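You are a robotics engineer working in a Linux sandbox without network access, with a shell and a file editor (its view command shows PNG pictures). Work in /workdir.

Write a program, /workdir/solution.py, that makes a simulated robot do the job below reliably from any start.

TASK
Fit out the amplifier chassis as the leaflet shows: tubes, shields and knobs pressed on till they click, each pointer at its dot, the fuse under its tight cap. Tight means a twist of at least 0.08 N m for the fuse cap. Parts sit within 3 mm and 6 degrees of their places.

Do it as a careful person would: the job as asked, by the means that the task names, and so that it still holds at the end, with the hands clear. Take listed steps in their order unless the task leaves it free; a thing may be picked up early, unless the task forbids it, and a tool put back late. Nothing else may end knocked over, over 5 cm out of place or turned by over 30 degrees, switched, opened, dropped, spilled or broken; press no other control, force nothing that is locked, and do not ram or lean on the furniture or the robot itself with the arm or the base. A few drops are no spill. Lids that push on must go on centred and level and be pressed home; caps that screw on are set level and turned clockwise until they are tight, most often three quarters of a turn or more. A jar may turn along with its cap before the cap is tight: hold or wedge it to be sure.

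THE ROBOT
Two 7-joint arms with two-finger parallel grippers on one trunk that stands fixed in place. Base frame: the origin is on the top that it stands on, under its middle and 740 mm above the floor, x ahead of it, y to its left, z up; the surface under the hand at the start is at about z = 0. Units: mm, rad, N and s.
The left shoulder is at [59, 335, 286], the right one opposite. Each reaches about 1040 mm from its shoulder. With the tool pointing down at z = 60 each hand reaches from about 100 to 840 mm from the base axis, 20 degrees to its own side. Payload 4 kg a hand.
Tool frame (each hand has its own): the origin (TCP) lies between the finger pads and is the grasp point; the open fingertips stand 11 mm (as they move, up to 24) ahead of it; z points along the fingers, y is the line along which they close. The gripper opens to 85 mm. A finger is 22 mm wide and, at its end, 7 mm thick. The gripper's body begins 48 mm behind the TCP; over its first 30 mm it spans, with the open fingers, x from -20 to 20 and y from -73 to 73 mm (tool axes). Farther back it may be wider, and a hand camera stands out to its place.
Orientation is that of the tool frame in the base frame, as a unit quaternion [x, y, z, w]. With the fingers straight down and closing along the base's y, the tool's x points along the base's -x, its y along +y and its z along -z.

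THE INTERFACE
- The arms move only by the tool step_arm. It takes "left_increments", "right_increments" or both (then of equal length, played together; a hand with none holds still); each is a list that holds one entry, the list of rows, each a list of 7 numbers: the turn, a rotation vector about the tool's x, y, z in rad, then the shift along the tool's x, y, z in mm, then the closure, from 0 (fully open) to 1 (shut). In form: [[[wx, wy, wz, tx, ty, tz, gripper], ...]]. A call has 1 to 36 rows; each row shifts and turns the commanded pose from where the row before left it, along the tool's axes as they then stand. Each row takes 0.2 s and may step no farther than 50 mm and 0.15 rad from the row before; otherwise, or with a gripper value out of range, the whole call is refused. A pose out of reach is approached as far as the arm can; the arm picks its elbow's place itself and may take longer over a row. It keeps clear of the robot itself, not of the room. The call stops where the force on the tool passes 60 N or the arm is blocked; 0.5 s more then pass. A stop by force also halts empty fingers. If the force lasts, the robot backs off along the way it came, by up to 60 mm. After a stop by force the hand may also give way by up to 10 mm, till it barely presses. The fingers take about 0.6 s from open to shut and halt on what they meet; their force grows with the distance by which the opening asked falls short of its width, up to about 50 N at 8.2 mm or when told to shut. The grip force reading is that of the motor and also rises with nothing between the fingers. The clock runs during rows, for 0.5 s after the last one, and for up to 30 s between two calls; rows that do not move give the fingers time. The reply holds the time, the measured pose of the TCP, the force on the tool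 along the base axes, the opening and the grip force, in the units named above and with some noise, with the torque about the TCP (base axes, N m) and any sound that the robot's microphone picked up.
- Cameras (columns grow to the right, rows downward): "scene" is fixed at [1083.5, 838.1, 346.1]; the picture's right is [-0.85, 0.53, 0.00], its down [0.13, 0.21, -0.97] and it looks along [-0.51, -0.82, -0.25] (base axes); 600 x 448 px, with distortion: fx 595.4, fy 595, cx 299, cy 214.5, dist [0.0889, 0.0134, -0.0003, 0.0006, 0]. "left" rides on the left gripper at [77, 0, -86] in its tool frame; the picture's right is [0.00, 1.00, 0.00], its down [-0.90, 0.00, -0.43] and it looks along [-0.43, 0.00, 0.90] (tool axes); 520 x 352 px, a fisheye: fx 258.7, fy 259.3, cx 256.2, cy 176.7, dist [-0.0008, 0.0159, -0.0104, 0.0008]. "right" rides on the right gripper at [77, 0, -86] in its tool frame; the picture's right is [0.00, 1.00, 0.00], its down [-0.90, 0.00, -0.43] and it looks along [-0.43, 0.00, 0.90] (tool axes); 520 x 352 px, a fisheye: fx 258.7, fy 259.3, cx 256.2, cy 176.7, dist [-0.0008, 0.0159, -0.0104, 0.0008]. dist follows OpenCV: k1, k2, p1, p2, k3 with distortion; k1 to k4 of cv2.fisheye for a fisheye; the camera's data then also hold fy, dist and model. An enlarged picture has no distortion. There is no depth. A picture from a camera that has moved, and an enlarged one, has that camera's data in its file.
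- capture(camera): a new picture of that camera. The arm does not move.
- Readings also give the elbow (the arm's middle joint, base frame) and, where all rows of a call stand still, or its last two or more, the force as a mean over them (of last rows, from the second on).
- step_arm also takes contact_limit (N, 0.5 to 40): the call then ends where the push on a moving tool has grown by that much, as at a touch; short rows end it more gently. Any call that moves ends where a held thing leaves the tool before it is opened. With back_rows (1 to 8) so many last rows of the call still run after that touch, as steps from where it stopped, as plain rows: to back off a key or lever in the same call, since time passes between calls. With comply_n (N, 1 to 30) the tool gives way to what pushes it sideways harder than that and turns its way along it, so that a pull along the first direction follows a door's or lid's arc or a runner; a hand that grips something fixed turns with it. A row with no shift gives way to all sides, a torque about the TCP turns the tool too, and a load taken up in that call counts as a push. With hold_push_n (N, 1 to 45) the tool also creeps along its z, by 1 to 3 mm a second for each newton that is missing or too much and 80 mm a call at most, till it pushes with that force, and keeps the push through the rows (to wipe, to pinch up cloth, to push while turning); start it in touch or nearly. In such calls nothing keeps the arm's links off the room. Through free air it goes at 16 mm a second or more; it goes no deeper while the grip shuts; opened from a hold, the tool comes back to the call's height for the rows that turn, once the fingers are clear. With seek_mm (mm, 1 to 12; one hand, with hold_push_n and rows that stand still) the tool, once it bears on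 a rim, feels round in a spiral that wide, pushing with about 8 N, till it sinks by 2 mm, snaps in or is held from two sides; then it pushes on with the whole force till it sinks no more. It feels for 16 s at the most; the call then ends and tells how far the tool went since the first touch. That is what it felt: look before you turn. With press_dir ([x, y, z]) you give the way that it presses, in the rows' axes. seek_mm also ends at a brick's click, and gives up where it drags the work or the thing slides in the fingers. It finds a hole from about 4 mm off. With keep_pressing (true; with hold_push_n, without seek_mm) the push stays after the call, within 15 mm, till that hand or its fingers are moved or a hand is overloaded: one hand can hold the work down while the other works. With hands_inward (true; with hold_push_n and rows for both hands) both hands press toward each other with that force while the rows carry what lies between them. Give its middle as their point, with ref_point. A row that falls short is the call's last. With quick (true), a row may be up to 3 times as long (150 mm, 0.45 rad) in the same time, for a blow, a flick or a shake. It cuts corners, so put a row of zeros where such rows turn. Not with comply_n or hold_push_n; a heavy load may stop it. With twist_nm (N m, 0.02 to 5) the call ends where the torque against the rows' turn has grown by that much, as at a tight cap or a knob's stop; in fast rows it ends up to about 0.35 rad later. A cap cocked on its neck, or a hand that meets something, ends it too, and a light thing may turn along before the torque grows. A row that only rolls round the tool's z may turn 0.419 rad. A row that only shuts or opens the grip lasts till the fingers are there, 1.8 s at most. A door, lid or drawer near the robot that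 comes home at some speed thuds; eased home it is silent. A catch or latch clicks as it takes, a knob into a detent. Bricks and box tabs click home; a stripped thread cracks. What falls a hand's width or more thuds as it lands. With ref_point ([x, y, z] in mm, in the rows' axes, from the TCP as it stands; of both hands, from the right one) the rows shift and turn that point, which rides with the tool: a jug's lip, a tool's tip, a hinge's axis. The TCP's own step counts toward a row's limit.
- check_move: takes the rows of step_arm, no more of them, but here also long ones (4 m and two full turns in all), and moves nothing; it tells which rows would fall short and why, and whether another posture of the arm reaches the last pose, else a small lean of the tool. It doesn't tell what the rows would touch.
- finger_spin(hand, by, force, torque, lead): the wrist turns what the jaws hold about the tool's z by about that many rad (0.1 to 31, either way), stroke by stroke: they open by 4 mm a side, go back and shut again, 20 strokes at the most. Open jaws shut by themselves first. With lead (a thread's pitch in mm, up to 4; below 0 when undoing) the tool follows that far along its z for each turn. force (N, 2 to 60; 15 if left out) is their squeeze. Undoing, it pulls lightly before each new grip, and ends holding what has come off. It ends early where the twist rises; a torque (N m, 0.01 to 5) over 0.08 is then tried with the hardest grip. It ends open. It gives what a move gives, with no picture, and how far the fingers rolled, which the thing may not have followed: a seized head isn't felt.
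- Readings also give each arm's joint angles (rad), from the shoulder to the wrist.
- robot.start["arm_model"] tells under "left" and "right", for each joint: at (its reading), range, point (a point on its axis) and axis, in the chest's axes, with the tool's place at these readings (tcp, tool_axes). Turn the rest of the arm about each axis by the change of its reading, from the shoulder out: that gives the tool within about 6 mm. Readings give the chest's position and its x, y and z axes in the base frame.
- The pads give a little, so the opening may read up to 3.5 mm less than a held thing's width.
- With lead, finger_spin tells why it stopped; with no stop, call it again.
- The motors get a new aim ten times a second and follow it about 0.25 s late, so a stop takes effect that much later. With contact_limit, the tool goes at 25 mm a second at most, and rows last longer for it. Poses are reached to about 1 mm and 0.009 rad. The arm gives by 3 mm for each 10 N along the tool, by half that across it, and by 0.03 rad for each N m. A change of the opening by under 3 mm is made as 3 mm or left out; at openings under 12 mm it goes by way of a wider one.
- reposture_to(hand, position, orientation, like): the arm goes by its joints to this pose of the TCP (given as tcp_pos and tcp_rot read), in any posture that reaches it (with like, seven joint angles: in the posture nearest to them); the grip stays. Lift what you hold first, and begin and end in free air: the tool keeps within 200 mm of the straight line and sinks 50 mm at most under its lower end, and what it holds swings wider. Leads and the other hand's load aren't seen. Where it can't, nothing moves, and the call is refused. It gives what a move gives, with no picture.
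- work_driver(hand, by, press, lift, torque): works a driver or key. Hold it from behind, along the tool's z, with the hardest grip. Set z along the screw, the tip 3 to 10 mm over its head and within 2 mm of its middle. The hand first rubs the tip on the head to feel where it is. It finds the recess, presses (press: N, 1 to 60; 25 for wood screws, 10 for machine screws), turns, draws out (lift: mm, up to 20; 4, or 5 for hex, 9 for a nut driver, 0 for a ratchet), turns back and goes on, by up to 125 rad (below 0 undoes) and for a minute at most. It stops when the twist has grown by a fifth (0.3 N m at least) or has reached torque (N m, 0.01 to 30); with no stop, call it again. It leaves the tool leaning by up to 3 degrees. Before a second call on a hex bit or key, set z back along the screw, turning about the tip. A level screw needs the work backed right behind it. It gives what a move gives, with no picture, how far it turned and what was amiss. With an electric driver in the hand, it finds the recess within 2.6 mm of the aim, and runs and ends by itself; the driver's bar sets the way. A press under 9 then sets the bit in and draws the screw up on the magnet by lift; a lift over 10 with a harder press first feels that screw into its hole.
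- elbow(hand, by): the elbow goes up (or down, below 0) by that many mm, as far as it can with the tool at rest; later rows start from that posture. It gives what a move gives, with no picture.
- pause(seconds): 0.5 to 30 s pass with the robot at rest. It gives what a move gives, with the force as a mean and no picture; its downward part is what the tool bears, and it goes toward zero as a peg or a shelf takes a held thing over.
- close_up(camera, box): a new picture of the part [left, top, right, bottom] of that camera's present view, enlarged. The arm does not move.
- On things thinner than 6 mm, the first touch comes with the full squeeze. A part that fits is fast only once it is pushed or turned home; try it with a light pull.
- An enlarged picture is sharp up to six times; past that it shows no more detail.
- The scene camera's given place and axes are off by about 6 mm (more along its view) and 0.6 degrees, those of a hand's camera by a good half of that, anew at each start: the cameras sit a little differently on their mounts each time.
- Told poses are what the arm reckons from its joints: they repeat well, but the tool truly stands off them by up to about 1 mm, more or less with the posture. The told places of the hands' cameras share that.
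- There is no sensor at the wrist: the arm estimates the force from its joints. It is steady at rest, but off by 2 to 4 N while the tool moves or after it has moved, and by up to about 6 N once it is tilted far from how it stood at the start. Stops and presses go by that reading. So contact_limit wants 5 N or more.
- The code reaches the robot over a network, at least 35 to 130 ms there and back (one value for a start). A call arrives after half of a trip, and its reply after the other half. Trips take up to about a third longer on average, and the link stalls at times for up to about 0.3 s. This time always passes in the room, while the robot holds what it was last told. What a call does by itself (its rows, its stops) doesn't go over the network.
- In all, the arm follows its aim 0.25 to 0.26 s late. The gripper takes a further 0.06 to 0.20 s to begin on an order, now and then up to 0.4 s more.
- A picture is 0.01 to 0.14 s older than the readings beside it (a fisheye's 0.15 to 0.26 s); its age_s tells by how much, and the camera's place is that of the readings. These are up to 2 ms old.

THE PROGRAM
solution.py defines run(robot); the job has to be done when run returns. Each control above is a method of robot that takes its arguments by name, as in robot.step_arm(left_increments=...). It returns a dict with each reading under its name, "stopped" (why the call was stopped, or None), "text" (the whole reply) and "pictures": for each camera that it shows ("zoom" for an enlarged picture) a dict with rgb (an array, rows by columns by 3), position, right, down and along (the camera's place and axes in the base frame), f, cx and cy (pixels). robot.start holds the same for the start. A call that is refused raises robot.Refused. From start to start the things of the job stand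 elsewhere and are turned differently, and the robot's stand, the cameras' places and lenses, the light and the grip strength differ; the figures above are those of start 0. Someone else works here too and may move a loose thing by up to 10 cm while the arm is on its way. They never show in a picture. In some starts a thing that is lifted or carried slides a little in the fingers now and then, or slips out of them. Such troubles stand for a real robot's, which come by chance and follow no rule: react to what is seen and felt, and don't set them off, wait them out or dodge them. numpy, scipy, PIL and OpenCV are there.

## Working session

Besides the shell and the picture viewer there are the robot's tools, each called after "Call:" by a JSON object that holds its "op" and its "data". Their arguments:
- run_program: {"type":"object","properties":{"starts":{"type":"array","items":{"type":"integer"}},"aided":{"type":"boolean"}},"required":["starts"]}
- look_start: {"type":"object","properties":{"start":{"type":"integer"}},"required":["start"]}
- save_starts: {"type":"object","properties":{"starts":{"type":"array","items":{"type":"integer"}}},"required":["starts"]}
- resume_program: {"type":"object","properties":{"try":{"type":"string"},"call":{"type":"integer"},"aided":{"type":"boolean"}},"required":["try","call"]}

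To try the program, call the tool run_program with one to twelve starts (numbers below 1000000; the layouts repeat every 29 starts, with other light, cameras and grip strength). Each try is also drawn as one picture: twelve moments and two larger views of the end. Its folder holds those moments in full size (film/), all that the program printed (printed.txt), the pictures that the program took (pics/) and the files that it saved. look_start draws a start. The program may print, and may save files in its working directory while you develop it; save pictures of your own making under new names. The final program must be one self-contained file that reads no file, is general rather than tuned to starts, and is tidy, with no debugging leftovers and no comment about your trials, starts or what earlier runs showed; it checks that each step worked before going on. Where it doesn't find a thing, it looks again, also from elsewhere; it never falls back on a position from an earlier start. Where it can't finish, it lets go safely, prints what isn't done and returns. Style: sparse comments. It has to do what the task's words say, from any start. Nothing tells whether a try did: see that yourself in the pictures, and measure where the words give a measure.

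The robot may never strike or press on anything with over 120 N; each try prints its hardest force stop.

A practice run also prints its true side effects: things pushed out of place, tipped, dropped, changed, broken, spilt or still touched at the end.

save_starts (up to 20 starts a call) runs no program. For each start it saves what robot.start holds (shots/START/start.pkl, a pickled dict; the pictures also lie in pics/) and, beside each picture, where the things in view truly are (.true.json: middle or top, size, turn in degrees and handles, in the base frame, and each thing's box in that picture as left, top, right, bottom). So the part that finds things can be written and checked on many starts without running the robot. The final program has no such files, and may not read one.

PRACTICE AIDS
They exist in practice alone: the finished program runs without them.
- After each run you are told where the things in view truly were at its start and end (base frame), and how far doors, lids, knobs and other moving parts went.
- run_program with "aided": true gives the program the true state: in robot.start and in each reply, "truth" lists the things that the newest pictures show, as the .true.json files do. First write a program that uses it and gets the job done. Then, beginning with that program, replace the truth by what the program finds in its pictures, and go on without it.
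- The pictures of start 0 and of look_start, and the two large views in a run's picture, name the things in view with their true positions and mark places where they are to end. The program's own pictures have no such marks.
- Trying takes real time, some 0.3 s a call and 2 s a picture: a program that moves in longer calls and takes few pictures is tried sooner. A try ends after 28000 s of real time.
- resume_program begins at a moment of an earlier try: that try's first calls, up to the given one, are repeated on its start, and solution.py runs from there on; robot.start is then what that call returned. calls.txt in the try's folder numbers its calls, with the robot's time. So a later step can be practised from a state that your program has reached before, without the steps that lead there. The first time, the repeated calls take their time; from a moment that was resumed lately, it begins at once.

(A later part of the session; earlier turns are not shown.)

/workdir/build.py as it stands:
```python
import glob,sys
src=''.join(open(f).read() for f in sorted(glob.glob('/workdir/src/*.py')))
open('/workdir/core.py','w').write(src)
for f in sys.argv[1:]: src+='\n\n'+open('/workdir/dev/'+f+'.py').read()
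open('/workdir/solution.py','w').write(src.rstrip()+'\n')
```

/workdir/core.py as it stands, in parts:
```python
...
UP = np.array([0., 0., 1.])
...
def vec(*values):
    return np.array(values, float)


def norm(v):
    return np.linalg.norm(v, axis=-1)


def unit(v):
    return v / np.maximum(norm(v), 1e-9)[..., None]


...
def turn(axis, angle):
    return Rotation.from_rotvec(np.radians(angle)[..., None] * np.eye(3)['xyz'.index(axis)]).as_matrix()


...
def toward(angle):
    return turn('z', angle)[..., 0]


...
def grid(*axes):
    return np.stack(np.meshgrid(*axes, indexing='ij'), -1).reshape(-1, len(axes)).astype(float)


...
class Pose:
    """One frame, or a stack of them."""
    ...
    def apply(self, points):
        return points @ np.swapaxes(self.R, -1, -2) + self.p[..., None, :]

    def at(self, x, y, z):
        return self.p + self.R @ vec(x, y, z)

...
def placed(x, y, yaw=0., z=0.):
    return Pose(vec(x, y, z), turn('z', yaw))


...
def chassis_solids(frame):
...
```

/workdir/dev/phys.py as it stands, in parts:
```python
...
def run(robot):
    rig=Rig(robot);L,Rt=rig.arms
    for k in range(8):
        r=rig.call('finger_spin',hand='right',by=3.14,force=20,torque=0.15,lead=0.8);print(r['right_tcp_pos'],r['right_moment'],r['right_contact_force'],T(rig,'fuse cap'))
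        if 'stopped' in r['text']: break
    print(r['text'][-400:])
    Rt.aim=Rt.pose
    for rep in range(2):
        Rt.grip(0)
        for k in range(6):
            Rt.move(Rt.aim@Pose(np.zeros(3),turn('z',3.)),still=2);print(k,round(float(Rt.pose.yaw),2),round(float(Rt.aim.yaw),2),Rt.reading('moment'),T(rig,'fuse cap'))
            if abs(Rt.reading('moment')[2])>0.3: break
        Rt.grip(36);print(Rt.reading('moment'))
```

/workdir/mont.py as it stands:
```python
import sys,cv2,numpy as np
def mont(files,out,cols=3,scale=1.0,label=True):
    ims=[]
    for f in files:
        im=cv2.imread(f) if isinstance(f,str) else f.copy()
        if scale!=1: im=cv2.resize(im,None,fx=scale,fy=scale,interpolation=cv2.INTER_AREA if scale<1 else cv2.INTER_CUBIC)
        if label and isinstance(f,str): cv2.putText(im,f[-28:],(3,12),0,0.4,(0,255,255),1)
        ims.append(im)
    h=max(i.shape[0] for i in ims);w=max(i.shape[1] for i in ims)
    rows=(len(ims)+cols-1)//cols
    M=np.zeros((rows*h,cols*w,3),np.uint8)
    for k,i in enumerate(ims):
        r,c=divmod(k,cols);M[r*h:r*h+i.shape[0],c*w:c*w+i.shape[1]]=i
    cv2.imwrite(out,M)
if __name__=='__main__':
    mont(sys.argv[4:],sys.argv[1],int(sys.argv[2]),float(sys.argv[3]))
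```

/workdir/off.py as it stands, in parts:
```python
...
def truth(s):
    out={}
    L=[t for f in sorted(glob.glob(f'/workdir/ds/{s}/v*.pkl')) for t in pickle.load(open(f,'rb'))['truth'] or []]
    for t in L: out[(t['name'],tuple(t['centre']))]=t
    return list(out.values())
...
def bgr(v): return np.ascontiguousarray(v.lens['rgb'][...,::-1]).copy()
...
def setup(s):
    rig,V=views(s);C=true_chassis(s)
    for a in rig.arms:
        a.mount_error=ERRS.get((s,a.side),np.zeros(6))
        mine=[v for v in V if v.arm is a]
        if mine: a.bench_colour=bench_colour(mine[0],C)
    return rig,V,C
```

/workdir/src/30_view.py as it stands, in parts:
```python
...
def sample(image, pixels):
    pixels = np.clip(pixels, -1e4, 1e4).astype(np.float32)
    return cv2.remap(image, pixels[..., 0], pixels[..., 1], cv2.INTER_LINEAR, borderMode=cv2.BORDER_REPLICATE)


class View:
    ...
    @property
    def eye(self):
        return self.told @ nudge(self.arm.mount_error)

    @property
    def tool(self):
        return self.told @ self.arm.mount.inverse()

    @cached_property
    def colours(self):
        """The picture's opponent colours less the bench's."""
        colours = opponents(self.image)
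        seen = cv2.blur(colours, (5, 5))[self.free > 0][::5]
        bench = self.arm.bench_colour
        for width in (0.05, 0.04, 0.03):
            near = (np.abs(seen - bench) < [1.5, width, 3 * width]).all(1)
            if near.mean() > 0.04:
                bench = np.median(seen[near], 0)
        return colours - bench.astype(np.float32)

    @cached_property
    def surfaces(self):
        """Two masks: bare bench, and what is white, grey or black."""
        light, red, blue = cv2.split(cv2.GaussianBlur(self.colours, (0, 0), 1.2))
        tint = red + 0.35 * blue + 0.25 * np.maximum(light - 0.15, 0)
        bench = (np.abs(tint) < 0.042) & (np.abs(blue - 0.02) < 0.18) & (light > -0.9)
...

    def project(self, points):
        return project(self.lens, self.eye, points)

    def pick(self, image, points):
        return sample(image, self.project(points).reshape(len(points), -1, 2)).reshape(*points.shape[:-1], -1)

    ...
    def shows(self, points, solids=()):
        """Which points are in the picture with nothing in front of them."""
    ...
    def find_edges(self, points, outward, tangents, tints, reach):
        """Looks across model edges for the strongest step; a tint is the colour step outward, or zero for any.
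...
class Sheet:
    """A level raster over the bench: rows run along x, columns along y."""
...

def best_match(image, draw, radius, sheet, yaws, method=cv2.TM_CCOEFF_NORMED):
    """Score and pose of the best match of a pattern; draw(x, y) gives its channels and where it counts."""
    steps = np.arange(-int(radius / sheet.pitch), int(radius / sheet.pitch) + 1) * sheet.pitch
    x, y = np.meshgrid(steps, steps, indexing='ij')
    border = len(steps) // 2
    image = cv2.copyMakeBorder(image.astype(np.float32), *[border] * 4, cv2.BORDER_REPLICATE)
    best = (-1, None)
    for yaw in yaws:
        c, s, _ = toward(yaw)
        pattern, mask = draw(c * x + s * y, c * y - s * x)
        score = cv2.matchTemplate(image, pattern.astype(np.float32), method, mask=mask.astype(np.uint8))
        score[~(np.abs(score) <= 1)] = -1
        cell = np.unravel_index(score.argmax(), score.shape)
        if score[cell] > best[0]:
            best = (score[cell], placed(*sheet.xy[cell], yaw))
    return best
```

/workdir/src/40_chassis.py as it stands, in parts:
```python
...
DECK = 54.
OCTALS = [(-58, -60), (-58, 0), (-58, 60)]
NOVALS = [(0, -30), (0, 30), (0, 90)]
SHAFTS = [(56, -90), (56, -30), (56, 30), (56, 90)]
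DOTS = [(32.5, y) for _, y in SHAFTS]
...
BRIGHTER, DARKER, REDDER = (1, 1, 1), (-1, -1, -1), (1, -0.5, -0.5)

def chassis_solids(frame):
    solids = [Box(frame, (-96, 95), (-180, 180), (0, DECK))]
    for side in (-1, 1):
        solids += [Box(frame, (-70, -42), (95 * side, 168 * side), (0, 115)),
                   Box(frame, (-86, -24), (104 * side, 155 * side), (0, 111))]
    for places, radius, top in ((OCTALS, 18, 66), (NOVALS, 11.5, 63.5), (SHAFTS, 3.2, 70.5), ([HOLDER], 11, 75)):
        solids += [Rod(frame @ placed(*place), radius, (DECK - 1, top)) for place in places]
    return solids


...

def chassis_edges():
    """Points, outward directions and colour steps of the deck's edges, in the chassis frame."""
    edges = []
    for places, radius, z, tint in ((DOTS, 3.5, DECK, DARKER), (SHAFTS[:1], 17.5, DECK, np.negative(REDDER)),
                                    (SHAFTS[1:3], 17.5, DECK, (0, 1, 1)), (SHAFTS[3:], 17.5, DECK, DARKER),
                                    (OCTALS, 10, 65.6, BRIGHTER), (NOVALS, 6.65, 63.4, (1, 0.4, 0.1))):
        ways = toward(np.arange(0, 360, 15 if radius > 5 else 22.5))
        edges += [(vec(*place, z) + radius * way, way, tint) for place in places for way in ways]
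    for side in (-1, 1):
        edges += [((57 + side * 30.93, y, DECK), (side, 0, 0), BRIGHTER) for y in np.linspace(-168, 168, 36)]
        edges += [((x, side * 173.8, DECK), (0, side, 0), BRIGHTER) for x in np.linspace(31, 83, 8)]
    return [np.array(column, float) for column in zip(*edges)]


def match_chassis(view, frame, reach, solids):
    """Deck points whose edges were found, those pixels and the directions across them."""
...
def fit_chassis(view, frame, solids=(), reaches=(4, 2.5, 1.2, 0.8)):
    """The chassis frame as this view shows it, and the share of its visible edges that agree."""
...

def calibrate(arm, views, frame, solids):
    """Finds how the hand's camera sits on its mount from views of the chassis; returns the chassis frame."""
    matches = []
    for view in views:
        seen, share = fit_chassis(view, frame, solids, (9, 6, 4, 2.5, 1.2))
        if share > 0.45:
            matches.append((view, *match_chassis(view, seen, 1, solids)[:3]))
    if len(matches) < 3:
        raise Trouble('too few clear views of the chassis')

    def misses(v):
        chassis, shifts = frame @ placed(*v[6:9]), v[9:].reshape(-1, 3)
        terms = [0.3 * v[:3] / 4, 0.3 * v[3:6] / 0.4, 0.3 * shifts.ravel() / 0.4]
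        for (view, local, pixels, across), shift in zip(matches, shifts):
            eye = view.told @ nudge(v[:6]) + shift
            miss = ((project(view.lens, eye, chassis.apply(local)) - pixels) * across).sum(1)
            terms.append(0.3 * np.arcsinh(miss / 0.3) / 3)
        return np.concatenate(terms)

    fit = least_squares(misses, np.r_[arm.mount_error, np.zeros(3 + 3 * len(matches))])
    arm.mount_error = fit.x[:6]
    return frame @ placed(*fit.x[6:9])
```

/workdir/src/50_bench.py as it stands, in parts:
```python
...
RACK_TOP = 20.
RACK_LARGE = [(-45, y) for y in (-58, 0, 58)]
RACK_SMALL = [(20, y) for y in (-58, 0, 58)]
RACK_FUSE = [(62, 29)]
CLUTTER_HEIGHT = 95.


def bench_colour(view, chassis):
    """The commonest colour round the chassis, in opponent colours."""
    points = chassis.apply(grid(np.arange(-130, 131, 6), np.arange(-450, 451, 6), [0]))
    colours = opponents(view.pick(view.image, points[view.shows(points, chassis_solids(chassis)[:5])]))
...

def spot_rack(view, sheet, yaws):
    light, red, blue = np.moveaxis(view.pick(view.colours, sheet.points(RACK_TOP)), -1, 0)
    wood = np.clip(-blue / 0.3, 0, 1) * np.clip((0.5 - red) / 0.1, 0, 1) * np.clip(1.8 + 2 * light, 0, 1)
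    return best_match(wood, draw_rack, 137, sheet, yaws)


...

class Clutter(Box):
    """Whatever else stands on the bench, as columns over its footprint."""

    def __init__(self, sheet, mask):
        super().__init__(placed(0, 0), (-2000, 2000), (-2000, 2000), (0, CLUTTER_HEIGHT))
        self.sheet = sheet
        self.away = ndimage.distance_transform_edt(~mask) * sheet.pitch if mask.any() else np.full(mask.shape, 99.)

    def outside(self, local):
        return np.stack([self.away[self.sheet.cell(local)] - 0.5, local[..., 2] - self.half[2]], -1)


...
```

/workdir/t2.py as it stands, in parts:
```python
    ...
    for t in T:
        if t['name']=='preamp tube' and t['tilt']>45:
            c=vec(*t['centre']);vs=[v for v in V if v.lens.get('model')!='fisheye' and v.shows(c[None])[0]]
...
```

View /workdir/v/m.png

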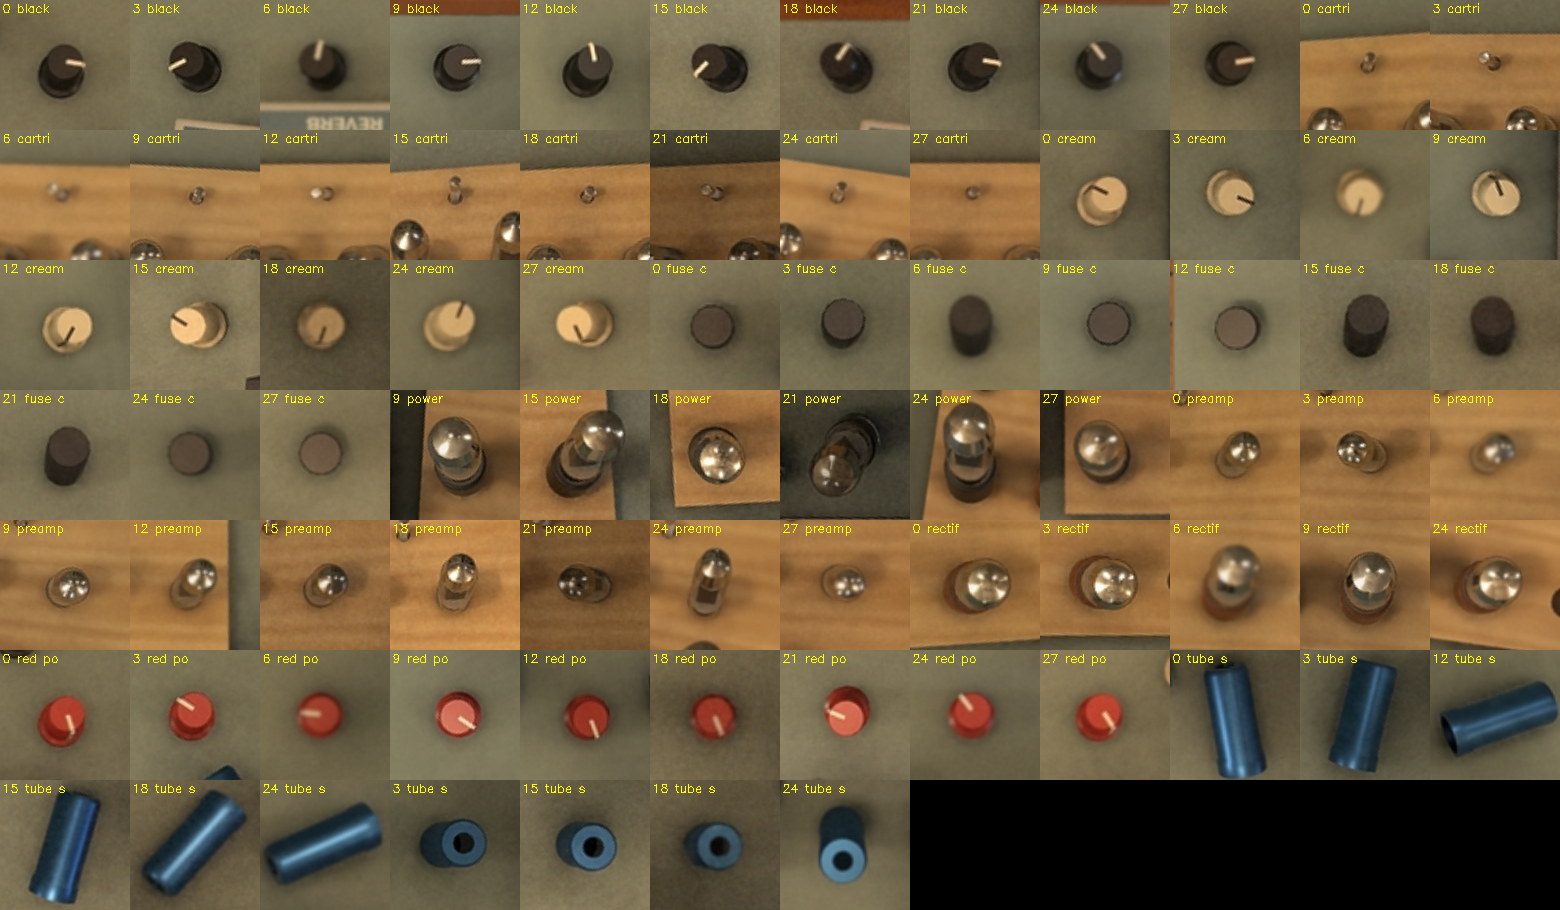

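```bash
cd /workdir && cat > src/45_parts.py <<'E'
# ---------------------------------------------------------------- the loose parts
# A part's frame: origin under its foot, z along its axis, x along the pointer.

# Opponent colours less the bench's, and their spreads.
COLOURS = {
    'black': ((-0.75, 0.10, 0.10), (0.40, 0.07, 0.13)),
    'plate': ((-0.60, 0.10, 0.10), (0.40, 0.06, 0.12)),
    'metal': ((-0.20, 0.12, 0.03), (0.60, 0.06, 0.12)),
    'brown': ((-0.45, 0.55, -0.20), (0.35, 0.15, 0.15)),
    'red': ((-0.25, 0.95, -0.25), (0.40, 0.25, 0.20)),
    'cream': ((0.35, 0.20, -0.18), (0.30, 0.06, 0.10)),
    'blue': ((-0.35, -0.55, 0.75), (0.50, 0.25, 0.30)),
    'bench': ((-0.15, 0.00, 0.00), (0.35, 0.035, 0.09)),
    'paper': ((0.10, 0.12, -0.03), (0.30, 0.04, 0.08)),
    'wood': ((0.00, 0.33, -0.45), (0.40, 0.08, 0.12)),
}
BACKGROUNDS = ('bench', 'paper', 'wood')


@dataclass(frozen=True, eq=False)
class Kind:
    name: str
    hull: tuple
    skin: tuple

    @property
    def length(self):
        return self.hull[-1][1]

    @property
    def radius(self):
        return max(r for _, _, r in self.hull)

    def probes(self, pitch):
        """Points over the opaque skin, their normals scaled by area, and their colours' numbers."""
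        probes = []
        for (z0, r0, _), (z1, r1, colour) in zip(self.skin, self.skin[1:]):
            width = np.hypot(z1 - z0, r1 - r0)
            rings = int(width / pitch + 1) if colour else 0
            for a in (np.arange(rings) + 0.5) / max(rings, 1):
                r = r0 + a * (r1 - r0)
                count = max(int(2 * np.pi * r / pitch + 1), 4)
                for way in toward((np.arange(count) + a * rings / 2) * 360 / count):
                    normal = ((z1 - z0) * way - (r1 - r0) * UP) * 2 * np.pi * r / (rings * count)
                    probes.append((r * way + (z0 + a * (z1 - z0)) * UP, normal, list(COLOURS).index(colour)))
        return [np.array(column) for column in zip(*probes)]


def octal(name, length, base):
    return Kind(name, ((0, 10, 10), (10, 32, 16.5), (32, length - 9, 15), (length - 9, length, 11)),
                ((0, 9, None), (10, 9, 'metal'), (10, 16.5, base), (32, 16.5, base), (32, 9, base), (41, 9, None),
                 (length - 17, 9, 'plate'), (length - 10, 13, None), (length - 2, 8, 'metal'), (length - 1, 0, 'metal')))


def knob(colour):
    return Kind(f'{colour} knob', ((0, 4, 14), (4, 19, 12)),
                ((0, 14, None), (3, 14, colour), (4, 12, colour), (19, 11, colour), (19, 0, colour)))


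RECTIFIER, POWER = octal('rectifier tube', 76, 'brown'), octal('power tube', 88, 'black')
PREAMP = Kind('preamp tube', ((0, 7, 6.5), (7, 48, 11), (48, 55, 8)),
              ((0, 6, None), (7, 6, 'metal'), (16, 6.5, None), (40, 6.5, 'plate'), (45, 9.5, None), (53, 6, 'metal'),
               (54, 0, 'metal')))
SHIELD = Kind('tube shield', ((0, 63, 15),),
              ((0, 15, None), (9, 15, 'blue'), (9, 13.5, 'blue'), (60, 13.5, 'blue'), (63, 11, 'blue'), (63, 6, 'blue')))
FUSE = Kind('fuse', ((0, 32, 3.2),), ((0, 3, None), (32, 3, 'metal'), (32, 0, 'metal')))
CAP = Kind('fuse cap', ((0, 24, 13),), ((0, 13, None), (24, 13, 'black'), (24, 0, 'black')))
RED, BLACK, CREAM = knob('red'), knob('black'), knob('cream')


def likeness(view):
    """For each colour, how much more each pixel is like it than like a background: -1 to 1."""
    misses = {name: norm((view.colours - np.float32(centre)) / np.float32(spread)) for name, (centre, spread) in COLOURS.items()}
    background = np.min([misses[name] for name in BACKGROUNDS], 0).clip(None, 3)
    return np.dstack([np.tanh(background - miss) for miss in misses.values()])


def agreement(views, kind, poses, pitch, solids=()):
    """How well the views show that kind of part at each pose (-1 to 1), and the area seen of it."""
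    points, normals, colours = kind.probes(pitch)
    points, normals = poses.apply(points), normals @ np.swapaxes(poses.R, -1, -2)
    total, seen, whole = 0, 0, 0
    for view in views:
        area = np.maximum((normals * unit(view.eye.p - points)).sum(-1), 0)
        shown = area * view.shows(points, solids)
        pixels = view.project(points)
        for colour in np.unique(colours):
            mine = colours == colour
            total = total + (sample(view.likeness[colour], pixels[:, mine]) * shown[:, mine]).sum(-1)
        seen = seen + shown.sum(-1)
    return total / (seen + 50), seen


def resting(kind, middles, yaws, lying):
    """Poses of a part that lies or stands on the bench with its middle over these points."""
    R = turn('z', yaws) @ turn('y', 90. * lying)
    middles = np.c_[middles[:, :2], np.full(len(middles), kind.radius if lying else kind.length / 2)]
    return Pose(middles - kind.length / 2 * R[..., 2], R)
E
python3 - <<'E'
p='/workdir/src/45_parts.py';s=open(p).read()
a=s.index('def likeness');b=s.index('def agreement')
s=s[:a]+s[b:]
open(p,'w').write(s)
p='/workdir/src/30_view.py';s=open(p).read()
s=s.replace('''    def project(self, points):
        return project''','''    @cached_property
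    def likeness(self):
        """For each of the COLOURS, how much more each pixel is like it than like a background: -1 to 1."""
        misses = {name: norm((self.colours - np.float32(centre)) / np.float32(spread))
                  for name, (centre, spread) in COLOURS.items()}
        background = np.min([misses[name] for name in BACKGROUNDS], 0).clip(None, 3)
        return [np.tanh(background - miss) for miss in misses.values()]

    def project(self, points):
        return project''')
open(p,'w').write(s)
E
cat >> off.py <<'E'
KINDS={'rectifier tube':RECTIFIER,'power tube':POWER,'preamp tube':PREAMP,'tube shield':SHIELD,'cartridge fuse':FUSE,'fuse cap':CAP,'red pointer knob':RED,'black pointer knob':BLACK,'cream pointer knob':CREAM}
def true_parts(s):
    out=[]
    for t in truth(s):
        k=KINDS.get(t['name'])
        if k: 
            c=np.array(t['centre'])
            if not any(o[0] is k and norm(o[1]-c)<8 for o in out): out.append((k,c,k.length>40 and c[2]<20,t))
    return out
E
python3 build.py && cat > t8.py <<'E'
from off import *
import sys,time
# fit all true parts near their true centres, collect colours
data={};fits={}
for s in range(29):
    rig,V,C=setup(s);Z=[v for v in V if v.lens.get('model')!='fisheye']
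    for n,(k,c,lying,t) in enumerate(true_parts(s)):
        ok=[v for v in Z if v.shows(c+grid((-25,25),(-25,25),[0]),chassis_solids(C)[:5]).all() and unit(v.eye.p-c)[2]>0.75]
        for v in ok:
            best=np.r_[c[:2],0.]
            for st,yw in ((3,np.arange(0,360,10.)),(1.5,(-6,-3,0,3,6)),(.7,(-2,0,2))):
                g=best+grid(*[st*np.arange(-1,2)]*2,yw if lying else [0])
                P=resting(k,g,g[:,2],lying)
                if not lying: P.p[:,2]=c[2]-k.length/2
                sc,_=agreement([v],k,P,3);i=sc.argmax();best=g[i]
            fits[s,n,v.name]=(k.name,lying,P.p[i],P.R[i],sc[i],best,c)
            pts,nm,col=k.probes(2.5);pts=P[i].apply(pts);nm=unit(nm)@P.R[i].T
            vis=((nm*unit(v.eye.p-pts)).sum(1)>0.6)&(pts[:,2]>(22 if P.p[i,2]>4 and not lying else 0))
            cols=v.pick(v.colours,pts)
            for m in np.unique(col): data.setdefault((k.name,list(COLOURS)[m],lying),[]).append(cols[vis&(col==m)])
            ring=(P[i].at(0,0,k.length/2)*[1,1,0]+toward(np.arange(0,360,10))*(k.length/2+6 if lying else 32))
            if P.p[i,2]<4 or lying: data.setdefault(('ring','',0),[]).append(v.pick(v.colours,ring))
pickle.dump((data,fits),open('v/col.pkl','wb'))
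for key,L in sorted(data.items()):
    L=np.concatenate(L)
    if len(L): print(key,len(L),*[np.percentile(L[:,i],[3,16,50,84,97]) for i in range(3)])
for name in sorted({f[:2] for f in fits.values()}):
    F=[f for f in fits.values() if f[:2]==name]
    print(name,len(F),np.percentile([f[4] for f in F],[0,5,25,50,95]),np.percentile([norm(f[5][:2]-f[6][:2]) for f in F],[50,95]))
E
time python3 t8.py
```

```text
('black knob', 'black', False) 10763 [-1.12 -0.9  -0.66 -0.2   0.31] [0.01 0.04 0.07 0.1  0.12] [-0.11 -0.05 -0.01  0.03  0.08]
('cream knob', 'cream', False) 4461 [-0.34 -0.06  0.24  0.41  0.45] [0.07 0.1  0.12 0.14 0.15] [-0.23 -0.19 -0.16 -0.12 -0.09]
('fuse', 'metal', False) 920 [-0.33 -0.16  0.08  0.21  0.38] [0.09 0.16 0.2  0.22 0.23] [-0.37 -0.33 -0.27 -0.15 -0.04]
('fuse cap', 'black', False) 5814 [-0.93 -0.66 -0.51 -0.32 -0.17] [0.03 0.05 0.08 0.1  0.11] [-0.04 -0.02  0.01  0.04  0.07]
('power tube', 'black', np.False_) 3640 [-0.88 -0.59 -0.27  0.06  0.6 ] [0.01 0.08 0.14 0.2  0.24] [-0.34 -0.25 -0.14 -0.04  0.1 ]
('power tube', 'black', np.True_) 9235 [-1.27 -1.11 -0.84 -0.55 -0.17] [0.   0.06 0.09 0.12 0.15] [-0.13 -0.06 -0.01  0.03  0.14]
('power tube', 'metal', np.False_) 1971 [-0.52 -0.33  0.01  0.45  0.74] [-0.02  0.03  0.1   0.14  0.18] [-0.23 -0.15 -0.09  0.04  0.16]
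('power tube', 'metal', np.True_) 4765 [-1.27 -0.83 -0.46 -0.14  0.26] [0.01 0.04 0.08 0.12 0.17] [-0.2  -0.1  -0.02  0.03  0.1 ]
('power tube', 'plate', np.True_) 7420 [-1.14 -0.92 -0.65 -0.42 -0.09] [-0.01  0.03  0.08  0.11  0.13] [-0.1  -0.05 -0.01  0.04  0.12]
('preamp tube', 'metal', np.False_) 5633 [-0.66 -0.42 -0.07  0.33  0.69] [0.   0.05 0.1  0.16 0.22] [-0.34 -0.21 -0.08  0.04  0.13]
('preamp tube', 'metal', np.True_) 2500 [-0.79 -0.55 -0.33 -0.05  0.31] [0.01 0.03 0.06 0.1  0.15] [-0.18 -0.1  -0.03  0.02  0.09]
('preamp tube', 'plate', np.False_) 6 [-0.82 -0.63 -0.49 -0.39 -0.37] [0.06 0.07 0.1  0.12 0.16] [-0.2  -0.14 -0.11 -0.06 -0.04]
('preamp tube', 'plate', np.True_) 3890 [-1.12 -0.88 -0.62 -0.41 -0.12] [0.01 0.04 0.08 0.1  0.12] [-0.11 -0.05 -0.    0.05  0.11]
('rectifier tube', 'brown', np.False_) 4810 [-0.63 -0.48 -0.23  0.11  0.53] [0.04 0.1  0.2  0.31 0.4 ] [-0.44 -0.35 -0.23 -0.08  0.06]
('rectifier tube', 'brown', np.True_) 2663 [-0.91 -0.71 -0.52 -0.36 -0.05] [0.18 0.35 0.49 0.54 0.57] [-0.75 -0.66 -0.5  -0.29 -0.12]
('rectifier tube', 'metal', np.False_) 2890 [-0.53 -0.29  0.08  0.45  0.74] [-0.01  0.04  0.1   0.14  0.18] [-0.24 -0.14 -0.08  0.03  0.15]
('rectifier tube', 'metal', np.True_) 1382 [-1.15 -0.8  -0.4  -0.08  0.29] [-0.    0.05  0.1   0.21  0.38] [-0.37 -0.19 -0.06  0.01  0.12]
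('rectifier tube', 'plate', np.True_) 1326 [-1.24 -0.95 -0.66 -0.42 -0.14] [-0.01  0.03  0.08  0.11  0.13] [-0.09 -0.04  0.    0.04  0.08]
('red knob', 'red', False) 5431 [-0.72 -0.47 -0.24  0.04  0.34] [0.26 0.49 0.67 0.83 0.94] [-0.5  -0.44 -0.35 -0.24 -0.09]
('ring', '', 0) 19764 [-0.58 -0.27 -0.06  0.04  0.18] [-0.02 -0.01  0.    0.02  0.24] [-0.37 -0.03 -0.01  0.01  0.05]
('tube shield', 'blue', np.False_) 2651 [-0.98 -0.76 -0.28 -0.    0.35] [-0.52 -0.45 -0.4  -0.28 -0.11] [0.21 0.45 0.62 0.67 0.76]
('tube shield', 'blue', np.True_) 19475 [-1.02 -0.88 -0.54 -0.18  0.17] [-0.52 -0.48 -0.45 -0.41 -0.33] [0.54 0.63 0.68 0.73 0.8 ]
('black knob', False) 104 [-0.3  -0.16  0.42  0.58  0.68] [1.7  4.22]
('cream knob', False) 43 [-0.26 -0.16  0.04  0.12  0.29] [2.12 3.77]
('fuse', False) 92 [-0.38 -0.36 -0.29 -0.24 -0.1 ] [2.66 5.33]
('fuse cap', False) 57 [-0.22 -0.01  0.42  0.55  0.69] [2.12 4.92]
('power tube', np.False_) 28 [-0.3  -0.21 -0.17 -0.13  0.12] [2.4  5.52]
('power tube', np.True_) 87 [0.29 0.41 0.51 0.59 0.69] [2.66 4.76]
('preamp tube', np.False_) 147 [-0.31 -0.27 -0.18 -0.13  0.1 ] [2.3  4.93]
('preamp tube', np.True_) 81 [0.01 0.25 0.34 0.42 0.59] [3.08 5.26]
('rectifier tube', np.False_) 37 [-0.34 -0.32 -0.3  -0.25 -0.18] [2.75 5.06]
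('rectifier tube', np.True_) 25 [0.1  0.11 0.15 0.22 0.36] [2.44 4.72]
('red knob', False) 52 [0.4  0.56 0.67 0.71 0.74] [1.66 3.13]
('tube shield', np.False_) 20 [0.73 0.74 0.78 0.79 0.85] [1.5  5.65]
('tube shield', np.True_) 78 [0.73 0.85 0.87 0.88 0.89] [1.5  3.73]
real	0m49.642s
user	0m47.255s
sys	0m0.635s
```

```bash
cd /workdir && python3 - <<'E'
p='/workdir/src/45_parts.py';s=open(p).read()
a=s.index("    'black': ((");b=s.index("BACKGROUNDS =")
s=s[:a]+'''    'black': ((-0.80, 0.08, 0.00), (0.40, 0.040, 0.08)),
    'metal': ((-0.25, 0.09, -0.04), (0.60, 0.040, 0.09)),
    'brown': ((-0.50, 0.45, -0.45), (0.35, 0.110, 0.20)),
    'red': ((-0.25, 0.70, -0.35), (0.40, 0.200, 0.13)),
    'cream': ((0.25, 0.12, -0.16), (0.30, 0.030, 0.05)),
    'blue': ((-0.50, -0.44, 0.66), (0.55, 0.120, 0.18)),
    'bench': ((-0.20, 0.00, 0.00), (0.40, 0.025, 0.06)),
    'paper': ((0.05, 0.11, -0.04), (0.30, 0.035, 0.06)),
    'wood': ((-0.05, 0.23, -0.36), (0.40, 0.050, 0.08)),
}
'''+s[b:]
s=s.replace("'plate'","'black'")
a=s.index('def agreement');b=s.index('def resting')
s=s[:a]+'''def agreement(views, kind, poses, pitch, solids=()):
    """How much more its colours show inside the part's outline than outside, at each pose; and the area seen."""
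    points, normals, colours = kind.probes(pitch)
    points, outward = poses.apply(points), unit(normals) @ np.swapaxes(poses.R, -1, -2)
    sums = np.zeros((2, 2, len(points)))
    for view in views:
        facing = (outward * unit(view.eye.p - points)).sum(-1)
        for total, spots, weights in zip(sums, (points, points + 4 * outward), (facing, 1 - 3 * np.abs(facing))):
            pose, probe = np.nonzero(weights > 0)
            spots = spots[pose, probe]
            weights = weights[pose, probe] * norm(normals)[probe] * view.shows(spots, solids)
            x, y = view.project(spots).T
            like = ndimage.map_coordinates(view.likeness, [colours[probe], y, x], order=1)
            total += [np.bincount(pose, w, len(points)) for w in (weights * like, weights)]
    inside, outside = sums[:, 0] / (sums[:, 1] + 30)
    return inside - outside, sums[0, 1]


'''+s[b:]
open(p,'w').write(s)
p='/workdir/src/30_view.py';s=open(p).read()
s=s.replace("return [np.tanh(background - miss) for miss in misses.values()]","return 0.5 + 0.5 * np.tanh(background - list(misses.values()))").replace("how much more each pixel is like it than like a background: -1 to 1.","how far each pixel is like it rather than like a background: 0 to 1.")
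open(p,'w').write(s)
E
python3 build.py && time python3 t8.py | tail -13; cat > t9.py <<'E'
from off import *
import sys
ims=[]
for s,i in ((8,4),(18,3),(5,5),(21,5)):
    rig,V,C=setup(s);Z=[v for v in V if v.lens.get('model')!='fisheye'];v=Z[min(i,len(Z)-1)]
    L=v.likeness
    ims+=[bgr(v),(np.dstack([L[1],L[0],L[2]])*255).astype(np.uint8)]
mont(ims,'v/m.png',4,0.8)
E
python3 t9.py
```

```text
('black knob', False) 104 [0.28 0.34 0.65 0.71 0.78] [1.7  4.22]
('cream knob', False) 43 [0.53 0.62 0.7  0.71 0.79] [1.66 3.74]
('fuse', False) 92 [0.04 0.09 0.12 0.14 0.19] [2.3  5.52]
('fuse cap', False) 57 [0.3  0.39 0.66 0.7  0.8 ] [1.7  4.59]
('power tube', np.False_) 28 [0.2  0.2  0.23 0.25 0.36] [3.35 5.37]
('power tube', np.True_) 87 [0.21 0.33 0.41 0.46 0.63] [2.44 5.17]
('preamp tube', np.False_) 147 [0.15 0.25 0.29 0.31 0.42] [2.31 5.26]
('preamp tube', np.True_) 81 [0.3  0.43 0.52 0.58 0.69] [2.44 5.2 ]
('rectifier tube', np.False_) 37 [0.25 0.29 0.33 0.34 0.42] [2.75 5.41]
('rectifier tube', np.True_) 25 [0.51 0.52 0.57 0.61 0.66] [2.44 4.45]
('red knob', False) 52 [0.74 0.77 0.78 0.8  0.85] [1.68 3.11]
('tube shield', np.False_) 20 [0.57 0.59 0.6  0.65 0.88] [1.5  5.69]
('tube shield', np.True_) 78 [0.79 0.81 0.83 0.84 0.89] [1.1  3.77]
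real	0m57.026s
user	1m15.279s
sys	0m0.595s
```

View /workdir/v/m.png

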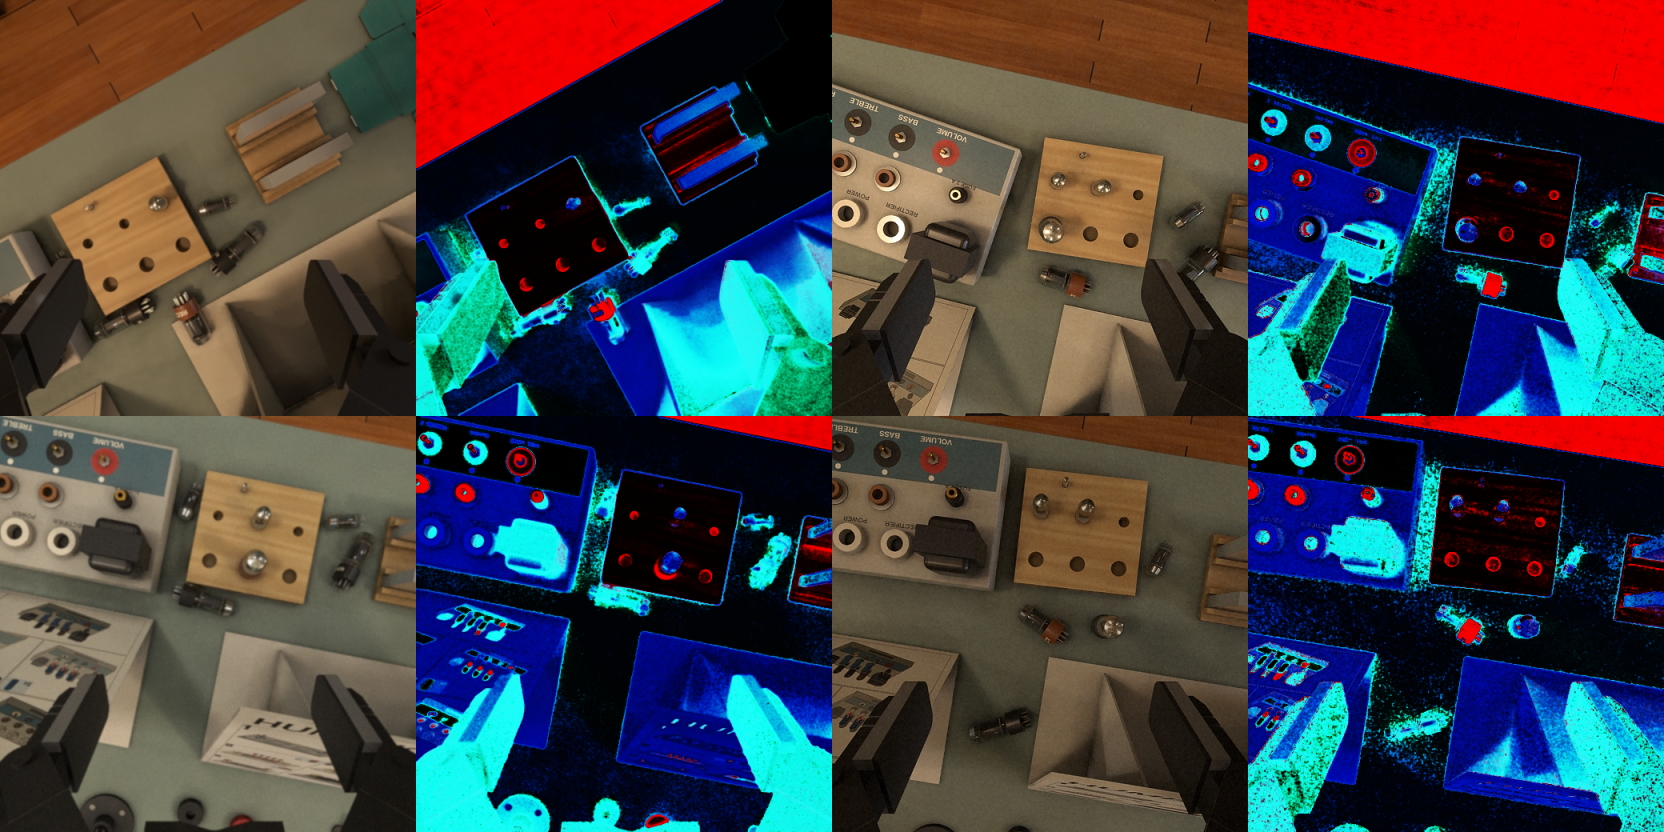

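```bash
cd /workdir && python3 - <<'E'
p='/workdir/src/30_view.py';s=open(p).read()
s=s.replace("        return 0.5 + 0.5 * np.tanh(background - list(misses.values()))\n",
"""        like = 0.5 + 0.5 * np.tanh(background - list(misses.values()))
        like[list(COLOURS).index('black')] *= np.clip(0.3 - 0.7 * self.colours[..., 0], 0, 1.5)
        return like
""")
s=s.replace("misses = {name: norm((self.colours - np.float32(centre))","colours = cv2.GaussianBlur(self.colours, (0, 0), 0.8)\n        misses = {name: norm((colours - np.float32(centre))")
s=s.replace('''def best_match(''','''def match_edges(view, frame, edges, reach, solids):
    """Those of a thing's level edge points that were found, their pixels and the directions across them."""
    local, outward, tints = edges
    points, outward = frame.apply(local), outward @ frame.R.T
    strength, pixels, across = view.find_edges(points, outward, np.cross(UP, outward), tints, reach)
    seen = view.shows(points + UP, solids)
    good = seen & (strength > 0.035)
    return local[good], pixels[good], across[good], seen.sum()


def fit_edges(view, frame, edges, solids=(), reaches=(4, 2.5, 1.2, 0.8)):
    """The thing's frame as this view shows it, and the share of its visible edges that agree."""
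    for reach in reaches:
        local, pixels, across, seen = match_edges(view, frame, edges, reach, solids)
        if len(local) < 30:
            return frame, 0.
        scale = norm(frame.apply(local) - view.eye.p) / view.lens['f']

        def moved(v):
            return frame @ placed(v[0], v[1], v[3], v[2])

        def misses(v):
            miss = ((view.project(moved(v).apply(local)) - pixels) * across).sum(1) * scale
            return np.r_[miss, 0.15 * moved(v).p[2], 0.02 * v]

        fit = least_squares(misses, np.zeros(4), loss='cauchy', f_scale=reach / 4)
        frame = moved(fit.x)
    return frame, (np.abs(fit.fun[:-5]) < 0.5).sum() / seen


def edge_model(circles, lines):
    """Points, outward directions and colour steps of level circles and straight edges."""
    edges = []
    for places, radius, z, tint in circles:
        ways = toward(np.arange(0, 360, 15 if radius > 5 else 22.5))
        edges += [(vec(*place, z) + radius * way, way, tint) for place in places for way in ways]
    for middle, way, half, tint in lines:
        edges += [(middle + s * np.cross(UP, way), way, tint) for s in np.linspace(-half, half, int(half / 4))]
    return [np.array(column, float) for column in zip(*edges)]


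def best_match(''')
open(p,'w').write(s)
p='/workdir/src/40_chassis.py';s=open(p).read()
a=s.index('def chassis_edges');b=s.index('def calibrate')
s=s[:a]+s[b:]
s=s.replace('''

def chassis_solids''','''
CHASSIS_EDGES = edge_model(
    [(DOTS, 3.5, DECK, DARKER), (SHAFTS[:1], 17.5, DECK, np.negative(REDDER)), (SHAFTS[1:3], 17.5, DECK, (0, 1, 1)),
     (SHAFTS[3:], 17.5, DECK, DARKER), (OCTALS, 10, 65.6, BRIGHTER), (NOVALS, 6.65, 63.4, (1, 0.4, 0.1))],
    [(vec(57 + 30.93 * side, 0, DECK), (side, 0, 0), 168, BRIGHTER) for side in (-1, 1)]
    + [(vec(57, 173.8 * side, DECK), (0, side, 0), 26, BRIGHTER) for side in (-1, 1)])


def chassis_solids''',1)
s=s.replace("fit_chassis(view, frame, solids, (9","fit_edges(view, frame, CHASSIS_EDGES, solids, (9").replace("match_chassis(view, seen, 1","match_edges(view, seen, CHASSIS_EDGES, 1")
open(p,'w').write(s)
p='/workdir/src/50_bench.py';s=open(p).read()
a=s.index('def spot_rack');b=s.index('class Clutter')
s=s[:a]+'''def spot_rack(view, chassis):
    sheet = Sheet((300, 960), view.eye.p[1] + vec(-330, 330), 4)
    for pitch, yaws in ((2, np.arange(0, 90, 6.)), (None, grid((0, 90, 180, 270), np.arange(-4, 4.1, 2)).sum(1))):
        points = sheet.points(RACK_TOP)
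        wood = view.pick(view.likeness[list(COLOURS).index('wood')], points)[..., 0] * view.shows(points, chassis_solids(chassis)[:1])
        score, frame = best_match(wood + 0.05 * np.sin(points[..., 0] * points[..., 1]), draw_rack, 137, sheet, yaws + (0 if pitch else frame.yaw))
        if pitch:
            sheet = Sheet(frame.p[0] + vec(-140, 140), frame.p[1] + vec(-140, 140), pitch)
    return score, frame


'''+s[b:]
s=s.replace("CLUTTER_HEIGHT = 95.\n","""CLUTTER_HEIGHT = 95.
RACK_EDGES = edge_model(
    [(RACK_LARGE, 10.5, RACK_TOP, BRIGHTER), (RACK_SMALL, 7.2, RACK_TOP, BRIGHTER)],
    [(vec(80 * side, 0, RACK_TOP), (side, 0, 0), 80, (-1, -0.6, -0.2)) for side in (-1, 1)]
    + [(vec(0, 85 * side, RACK_TOP), (0, side, 0), 75, (-1, -0.6, -0.2)) for side in (-1, 1)])
""")
open(p,'w').write(s)
E
python3 build.py && cat > t9.py <<'E'
from off import *
import sys,time
ims=[]
for s in map(int,sys.argv[1:] or range(29)):
    rig,V,C=setup(s);Z=[v for v in V if v.lens.get('model')!='fisheye'][3:]
    T=[t for t in truth(s) if 'rack' in t['name']]
    o=[]
    for v in Z:
        t=time.time();sc,f=spot_rack(v,C);g,share=fit_edges(v,f,RACK_EDGES,chassis_solids(C)[:5])
        o.append(f"{sc:.2f} {share:.2f} {g.p.round(1)} {g.yaw:.1f}")
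    print(s,*o,[(t['centre'],t['yaw']) for t in T],sep=' | ')
E
time python3 t9.py
```

```text
0 | 0.85 0.70 [ 719.7 -285.3   -1. ] 3.9 | 0.81 0.68 [ 719.5 -285.3   -1.2] 3.9 | 0.79 0.21 [ 718.  -285.5   -1.4] -176.1 | []
1 | 0.85 0.61 [678.1 166.6  -1.1] 6.0 | 0.58 0.67 [678.1 166.7  -1. ] 6.0 | 0.77 0.39 [677.9 166.5  -0.5] -174.0 | []
2 | 0.76 0.67 [ 686.  -264.9   -0.2] -7.8 | 0.65 0.13 [ 685.9 -269.8    0.2] -4.5 | 0.76 0.36 [ 685.5 -264.9    0.8] 172.2 | []
3 | 0.84 0.75 [611.  215.8  -1.3] 0.1 | 0.64 0.65 [611.1 216.   -1.4] 0.1 | 0.80 0.36 [611.4 216.2  -1.7] -179.9 | []
4 | 0.71 0.68 [ 711.2 -237.5   -1.5] -0.1 | 0.69 0.67 [ 711.2 -238.1   -1.3] -0.1 | 0.77 0.22 [ 707.2 -237.4   -1.4] 179.9 | []
5 | 0.75 0.66 [ 657.2 -283.4   -8.2] -0.2 | 0.66 0.58 [ 658.6 -283.6   -6.4] -0.2 | 0.83 0.70 [ 656.8 -284.1   -8.9] -0.3 | []
6 | 0.84 0.70 [685.8 117.   -0.8] -1.4 | 0.58 0.00 [684.6 111.3  -1.9] -91.4 | 0.82 0.37 [685.5 117.2  -0.2] 178.6 | []
7 | 0.76 0.79 [ 744.5 -241.7   -1.3] -7.3 | 0.65 0.73 [ 744.2 -242.2   -1.3] -7.3 | 0.80 0.37 [ 744.5 -241.7   -1.3] 172.7 | []
8 | 0.80 0.91 [660.8 114.8  -0.1] 0.1 | 0.61 0.86 [660.3 114.3  -0.6] 0.1 | 0.80 0.89 [660.4 114.9  -0.2] 0.1 | []
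9 | 0.84 0.62 [667.   64.3  -1.6] -3.5 | 0.52 0.14 [671.9  46.    4.6] -93.5 | 0.78 0.60 [666.8  64.   -1.8] -3.5 | []
10 | 0.78 0.60 [ 678.4 -294.3   -1.2] 1.0 | 0.80 0.59 [ 678.  -294.8   -1.3] 1.1 | 0.76 0.61 [ 678.1 -294.3   -1.1] 1.1 | []
11 | 0.73 0.86 [ 712.2 -236.3    0.5] -0.1 | 0.70 0.87 [ 711.8 -237.4    0.6] -0.1 | 0.80 0.35 [ 711.6 -236.3    1.2] 179.9 | []
12 | 0.79 0.70 [ 668.9 -280.6   -1.5] 0.3 | 0.52 0.00 [ 670.  -289.5    0. ] -88.0 | 0.80 0.37 [ 668.8 -280.4   -1.3] -179.7 | []
13 | 0.83 0.70 [659.3 114.5  -1.4] 0.0 | 0.58 0.65 [659.4 114.8  -1.6] 0.0 | 0.80 0.36 [659.1 114.7  -1.8] -180.0 | []
14 | 0.76 0.80 [ 768.  -271.9   -0.7] -1.9 | 0.82 0.78 [ 767.8 -272.9   -0.8] -1.9 | 0.82 0.37 [ 767.7 -272.    -0.5] 178.1 | []
15 | 0.85 0.69 [635.1 174.   -0.9] 4.3 | 0.63 0.61 [635.3 174.1  -1.3] 4.3 | 0.81 0.69 [635.  174.1  -1.2] 4.3 | []
16 | 0.65 0.61 [ 685.8 -305.4   -1.1] -9.3 | 0.68 0.41 [ 685.4 -306.    -1.2] -9.3 | 0.81 0.50 [ 685.8 -305.4   -1.3] -9.2 | []
17 | 0.76 0.90 [ 710.4 -234.8   -0.9] -0.0 | 0.83 0.90 [ 710.4 -235.2   -1.2] -0.0 | 0.80 0.35 [ 710.5 -235.    -1.1] 180.0 | []
18 | 0.80 0.73 [ 675.  -281.5   -1.5] 3.3 | 0.73 0.71 [ 675.  -281.5   -1.2] 3.3 | 0.81 0.71 [ 675.2 -281.6   -1.6] 3.3 | []
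19 | 0.82 0.59 [681.9  45.8  -0.7] 3.0 | 0.67 0.65 [681.7  45.1  -0.6] 3.0 | 0.77 0.38 [681.6  45.4   0. ] -176.9 | []
20 | 0.79 0.66 [ 710.9 -235.    -0.7] 0.0 | 0.77 0.65 [ 710.6 -235.5   -0.8] 0.1 | 0.74 0.69 [ 710.6 -234.8   -0.3] 0.0 | []
21 | 0.81 0.82 [ 701.3 -285.7   -1.3] 2.8 | 0.64 0.71 [ 701.2 -285.5   -1.5] 2.8 | 0.84 0.36 [ 701.3 -285.6   -1.6] -177.2 | []
22 | 0.72 0.78 [ 710.6 -235.5   -0.7] -0.1 | 0.68 0.75 [ 710.  -235.9   -1. ] -0.1 | 0.80 0.37 [ 710.3 -235.7   -0.9] 179.9 | []
23 | 0.74 0.79 [710.6 113.6  -0.7] -0.1 | 0.51 0.11 [692.   80.7 -10.8] 65.0 | 0.79 0.80 [710.4 113.5  -0.4] -0.1 | []
24 | 0.74 0.60 [ 707.9 -303.6   -1. ] -8.4 | 0.79 0.62 [ 709.3 -303.5   -0.9] -8.3 | 0.68 0.59 [ 707.8 -304.1   -0.9] -8.4 | []
25 | 0.82 0.69 [ 686.6 -291.6    0.1] 0.0 | 0.64 0.68 [ 686.3 -292.2   -0.3] -0.1 | 0.79 0.36 [ 686.5 -291.4    0.1] -180.0 | []
26 | 0.60 0.73 [606.8 156.   -1.5] -20.0 | 0.67 0.73 [606.9 156.3  -1.3] -20.0 | 0.85 0.80 [606.8 156.1  -1.5] -20.1 | []
27 | 0.76 0.67 [611.1 166.1  -1.3] 0.1 | 0.60 0.21 [613.6 160.8  -9.4] -89.9 | 0.82 0.71 [610.7 166.   -1.2] 0.1 | []
28 | 0.82 0.70 [608.3 214.2  -1.2] -0.1 | 0.67 0.64 [608.3 214.5  -1.3] -0.1 | 0.81 0.35 [608.5 213.8  -1.7] 179.9 | []
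real	0m45.223s
user	0m41.050s
sys	0m0.432s
```

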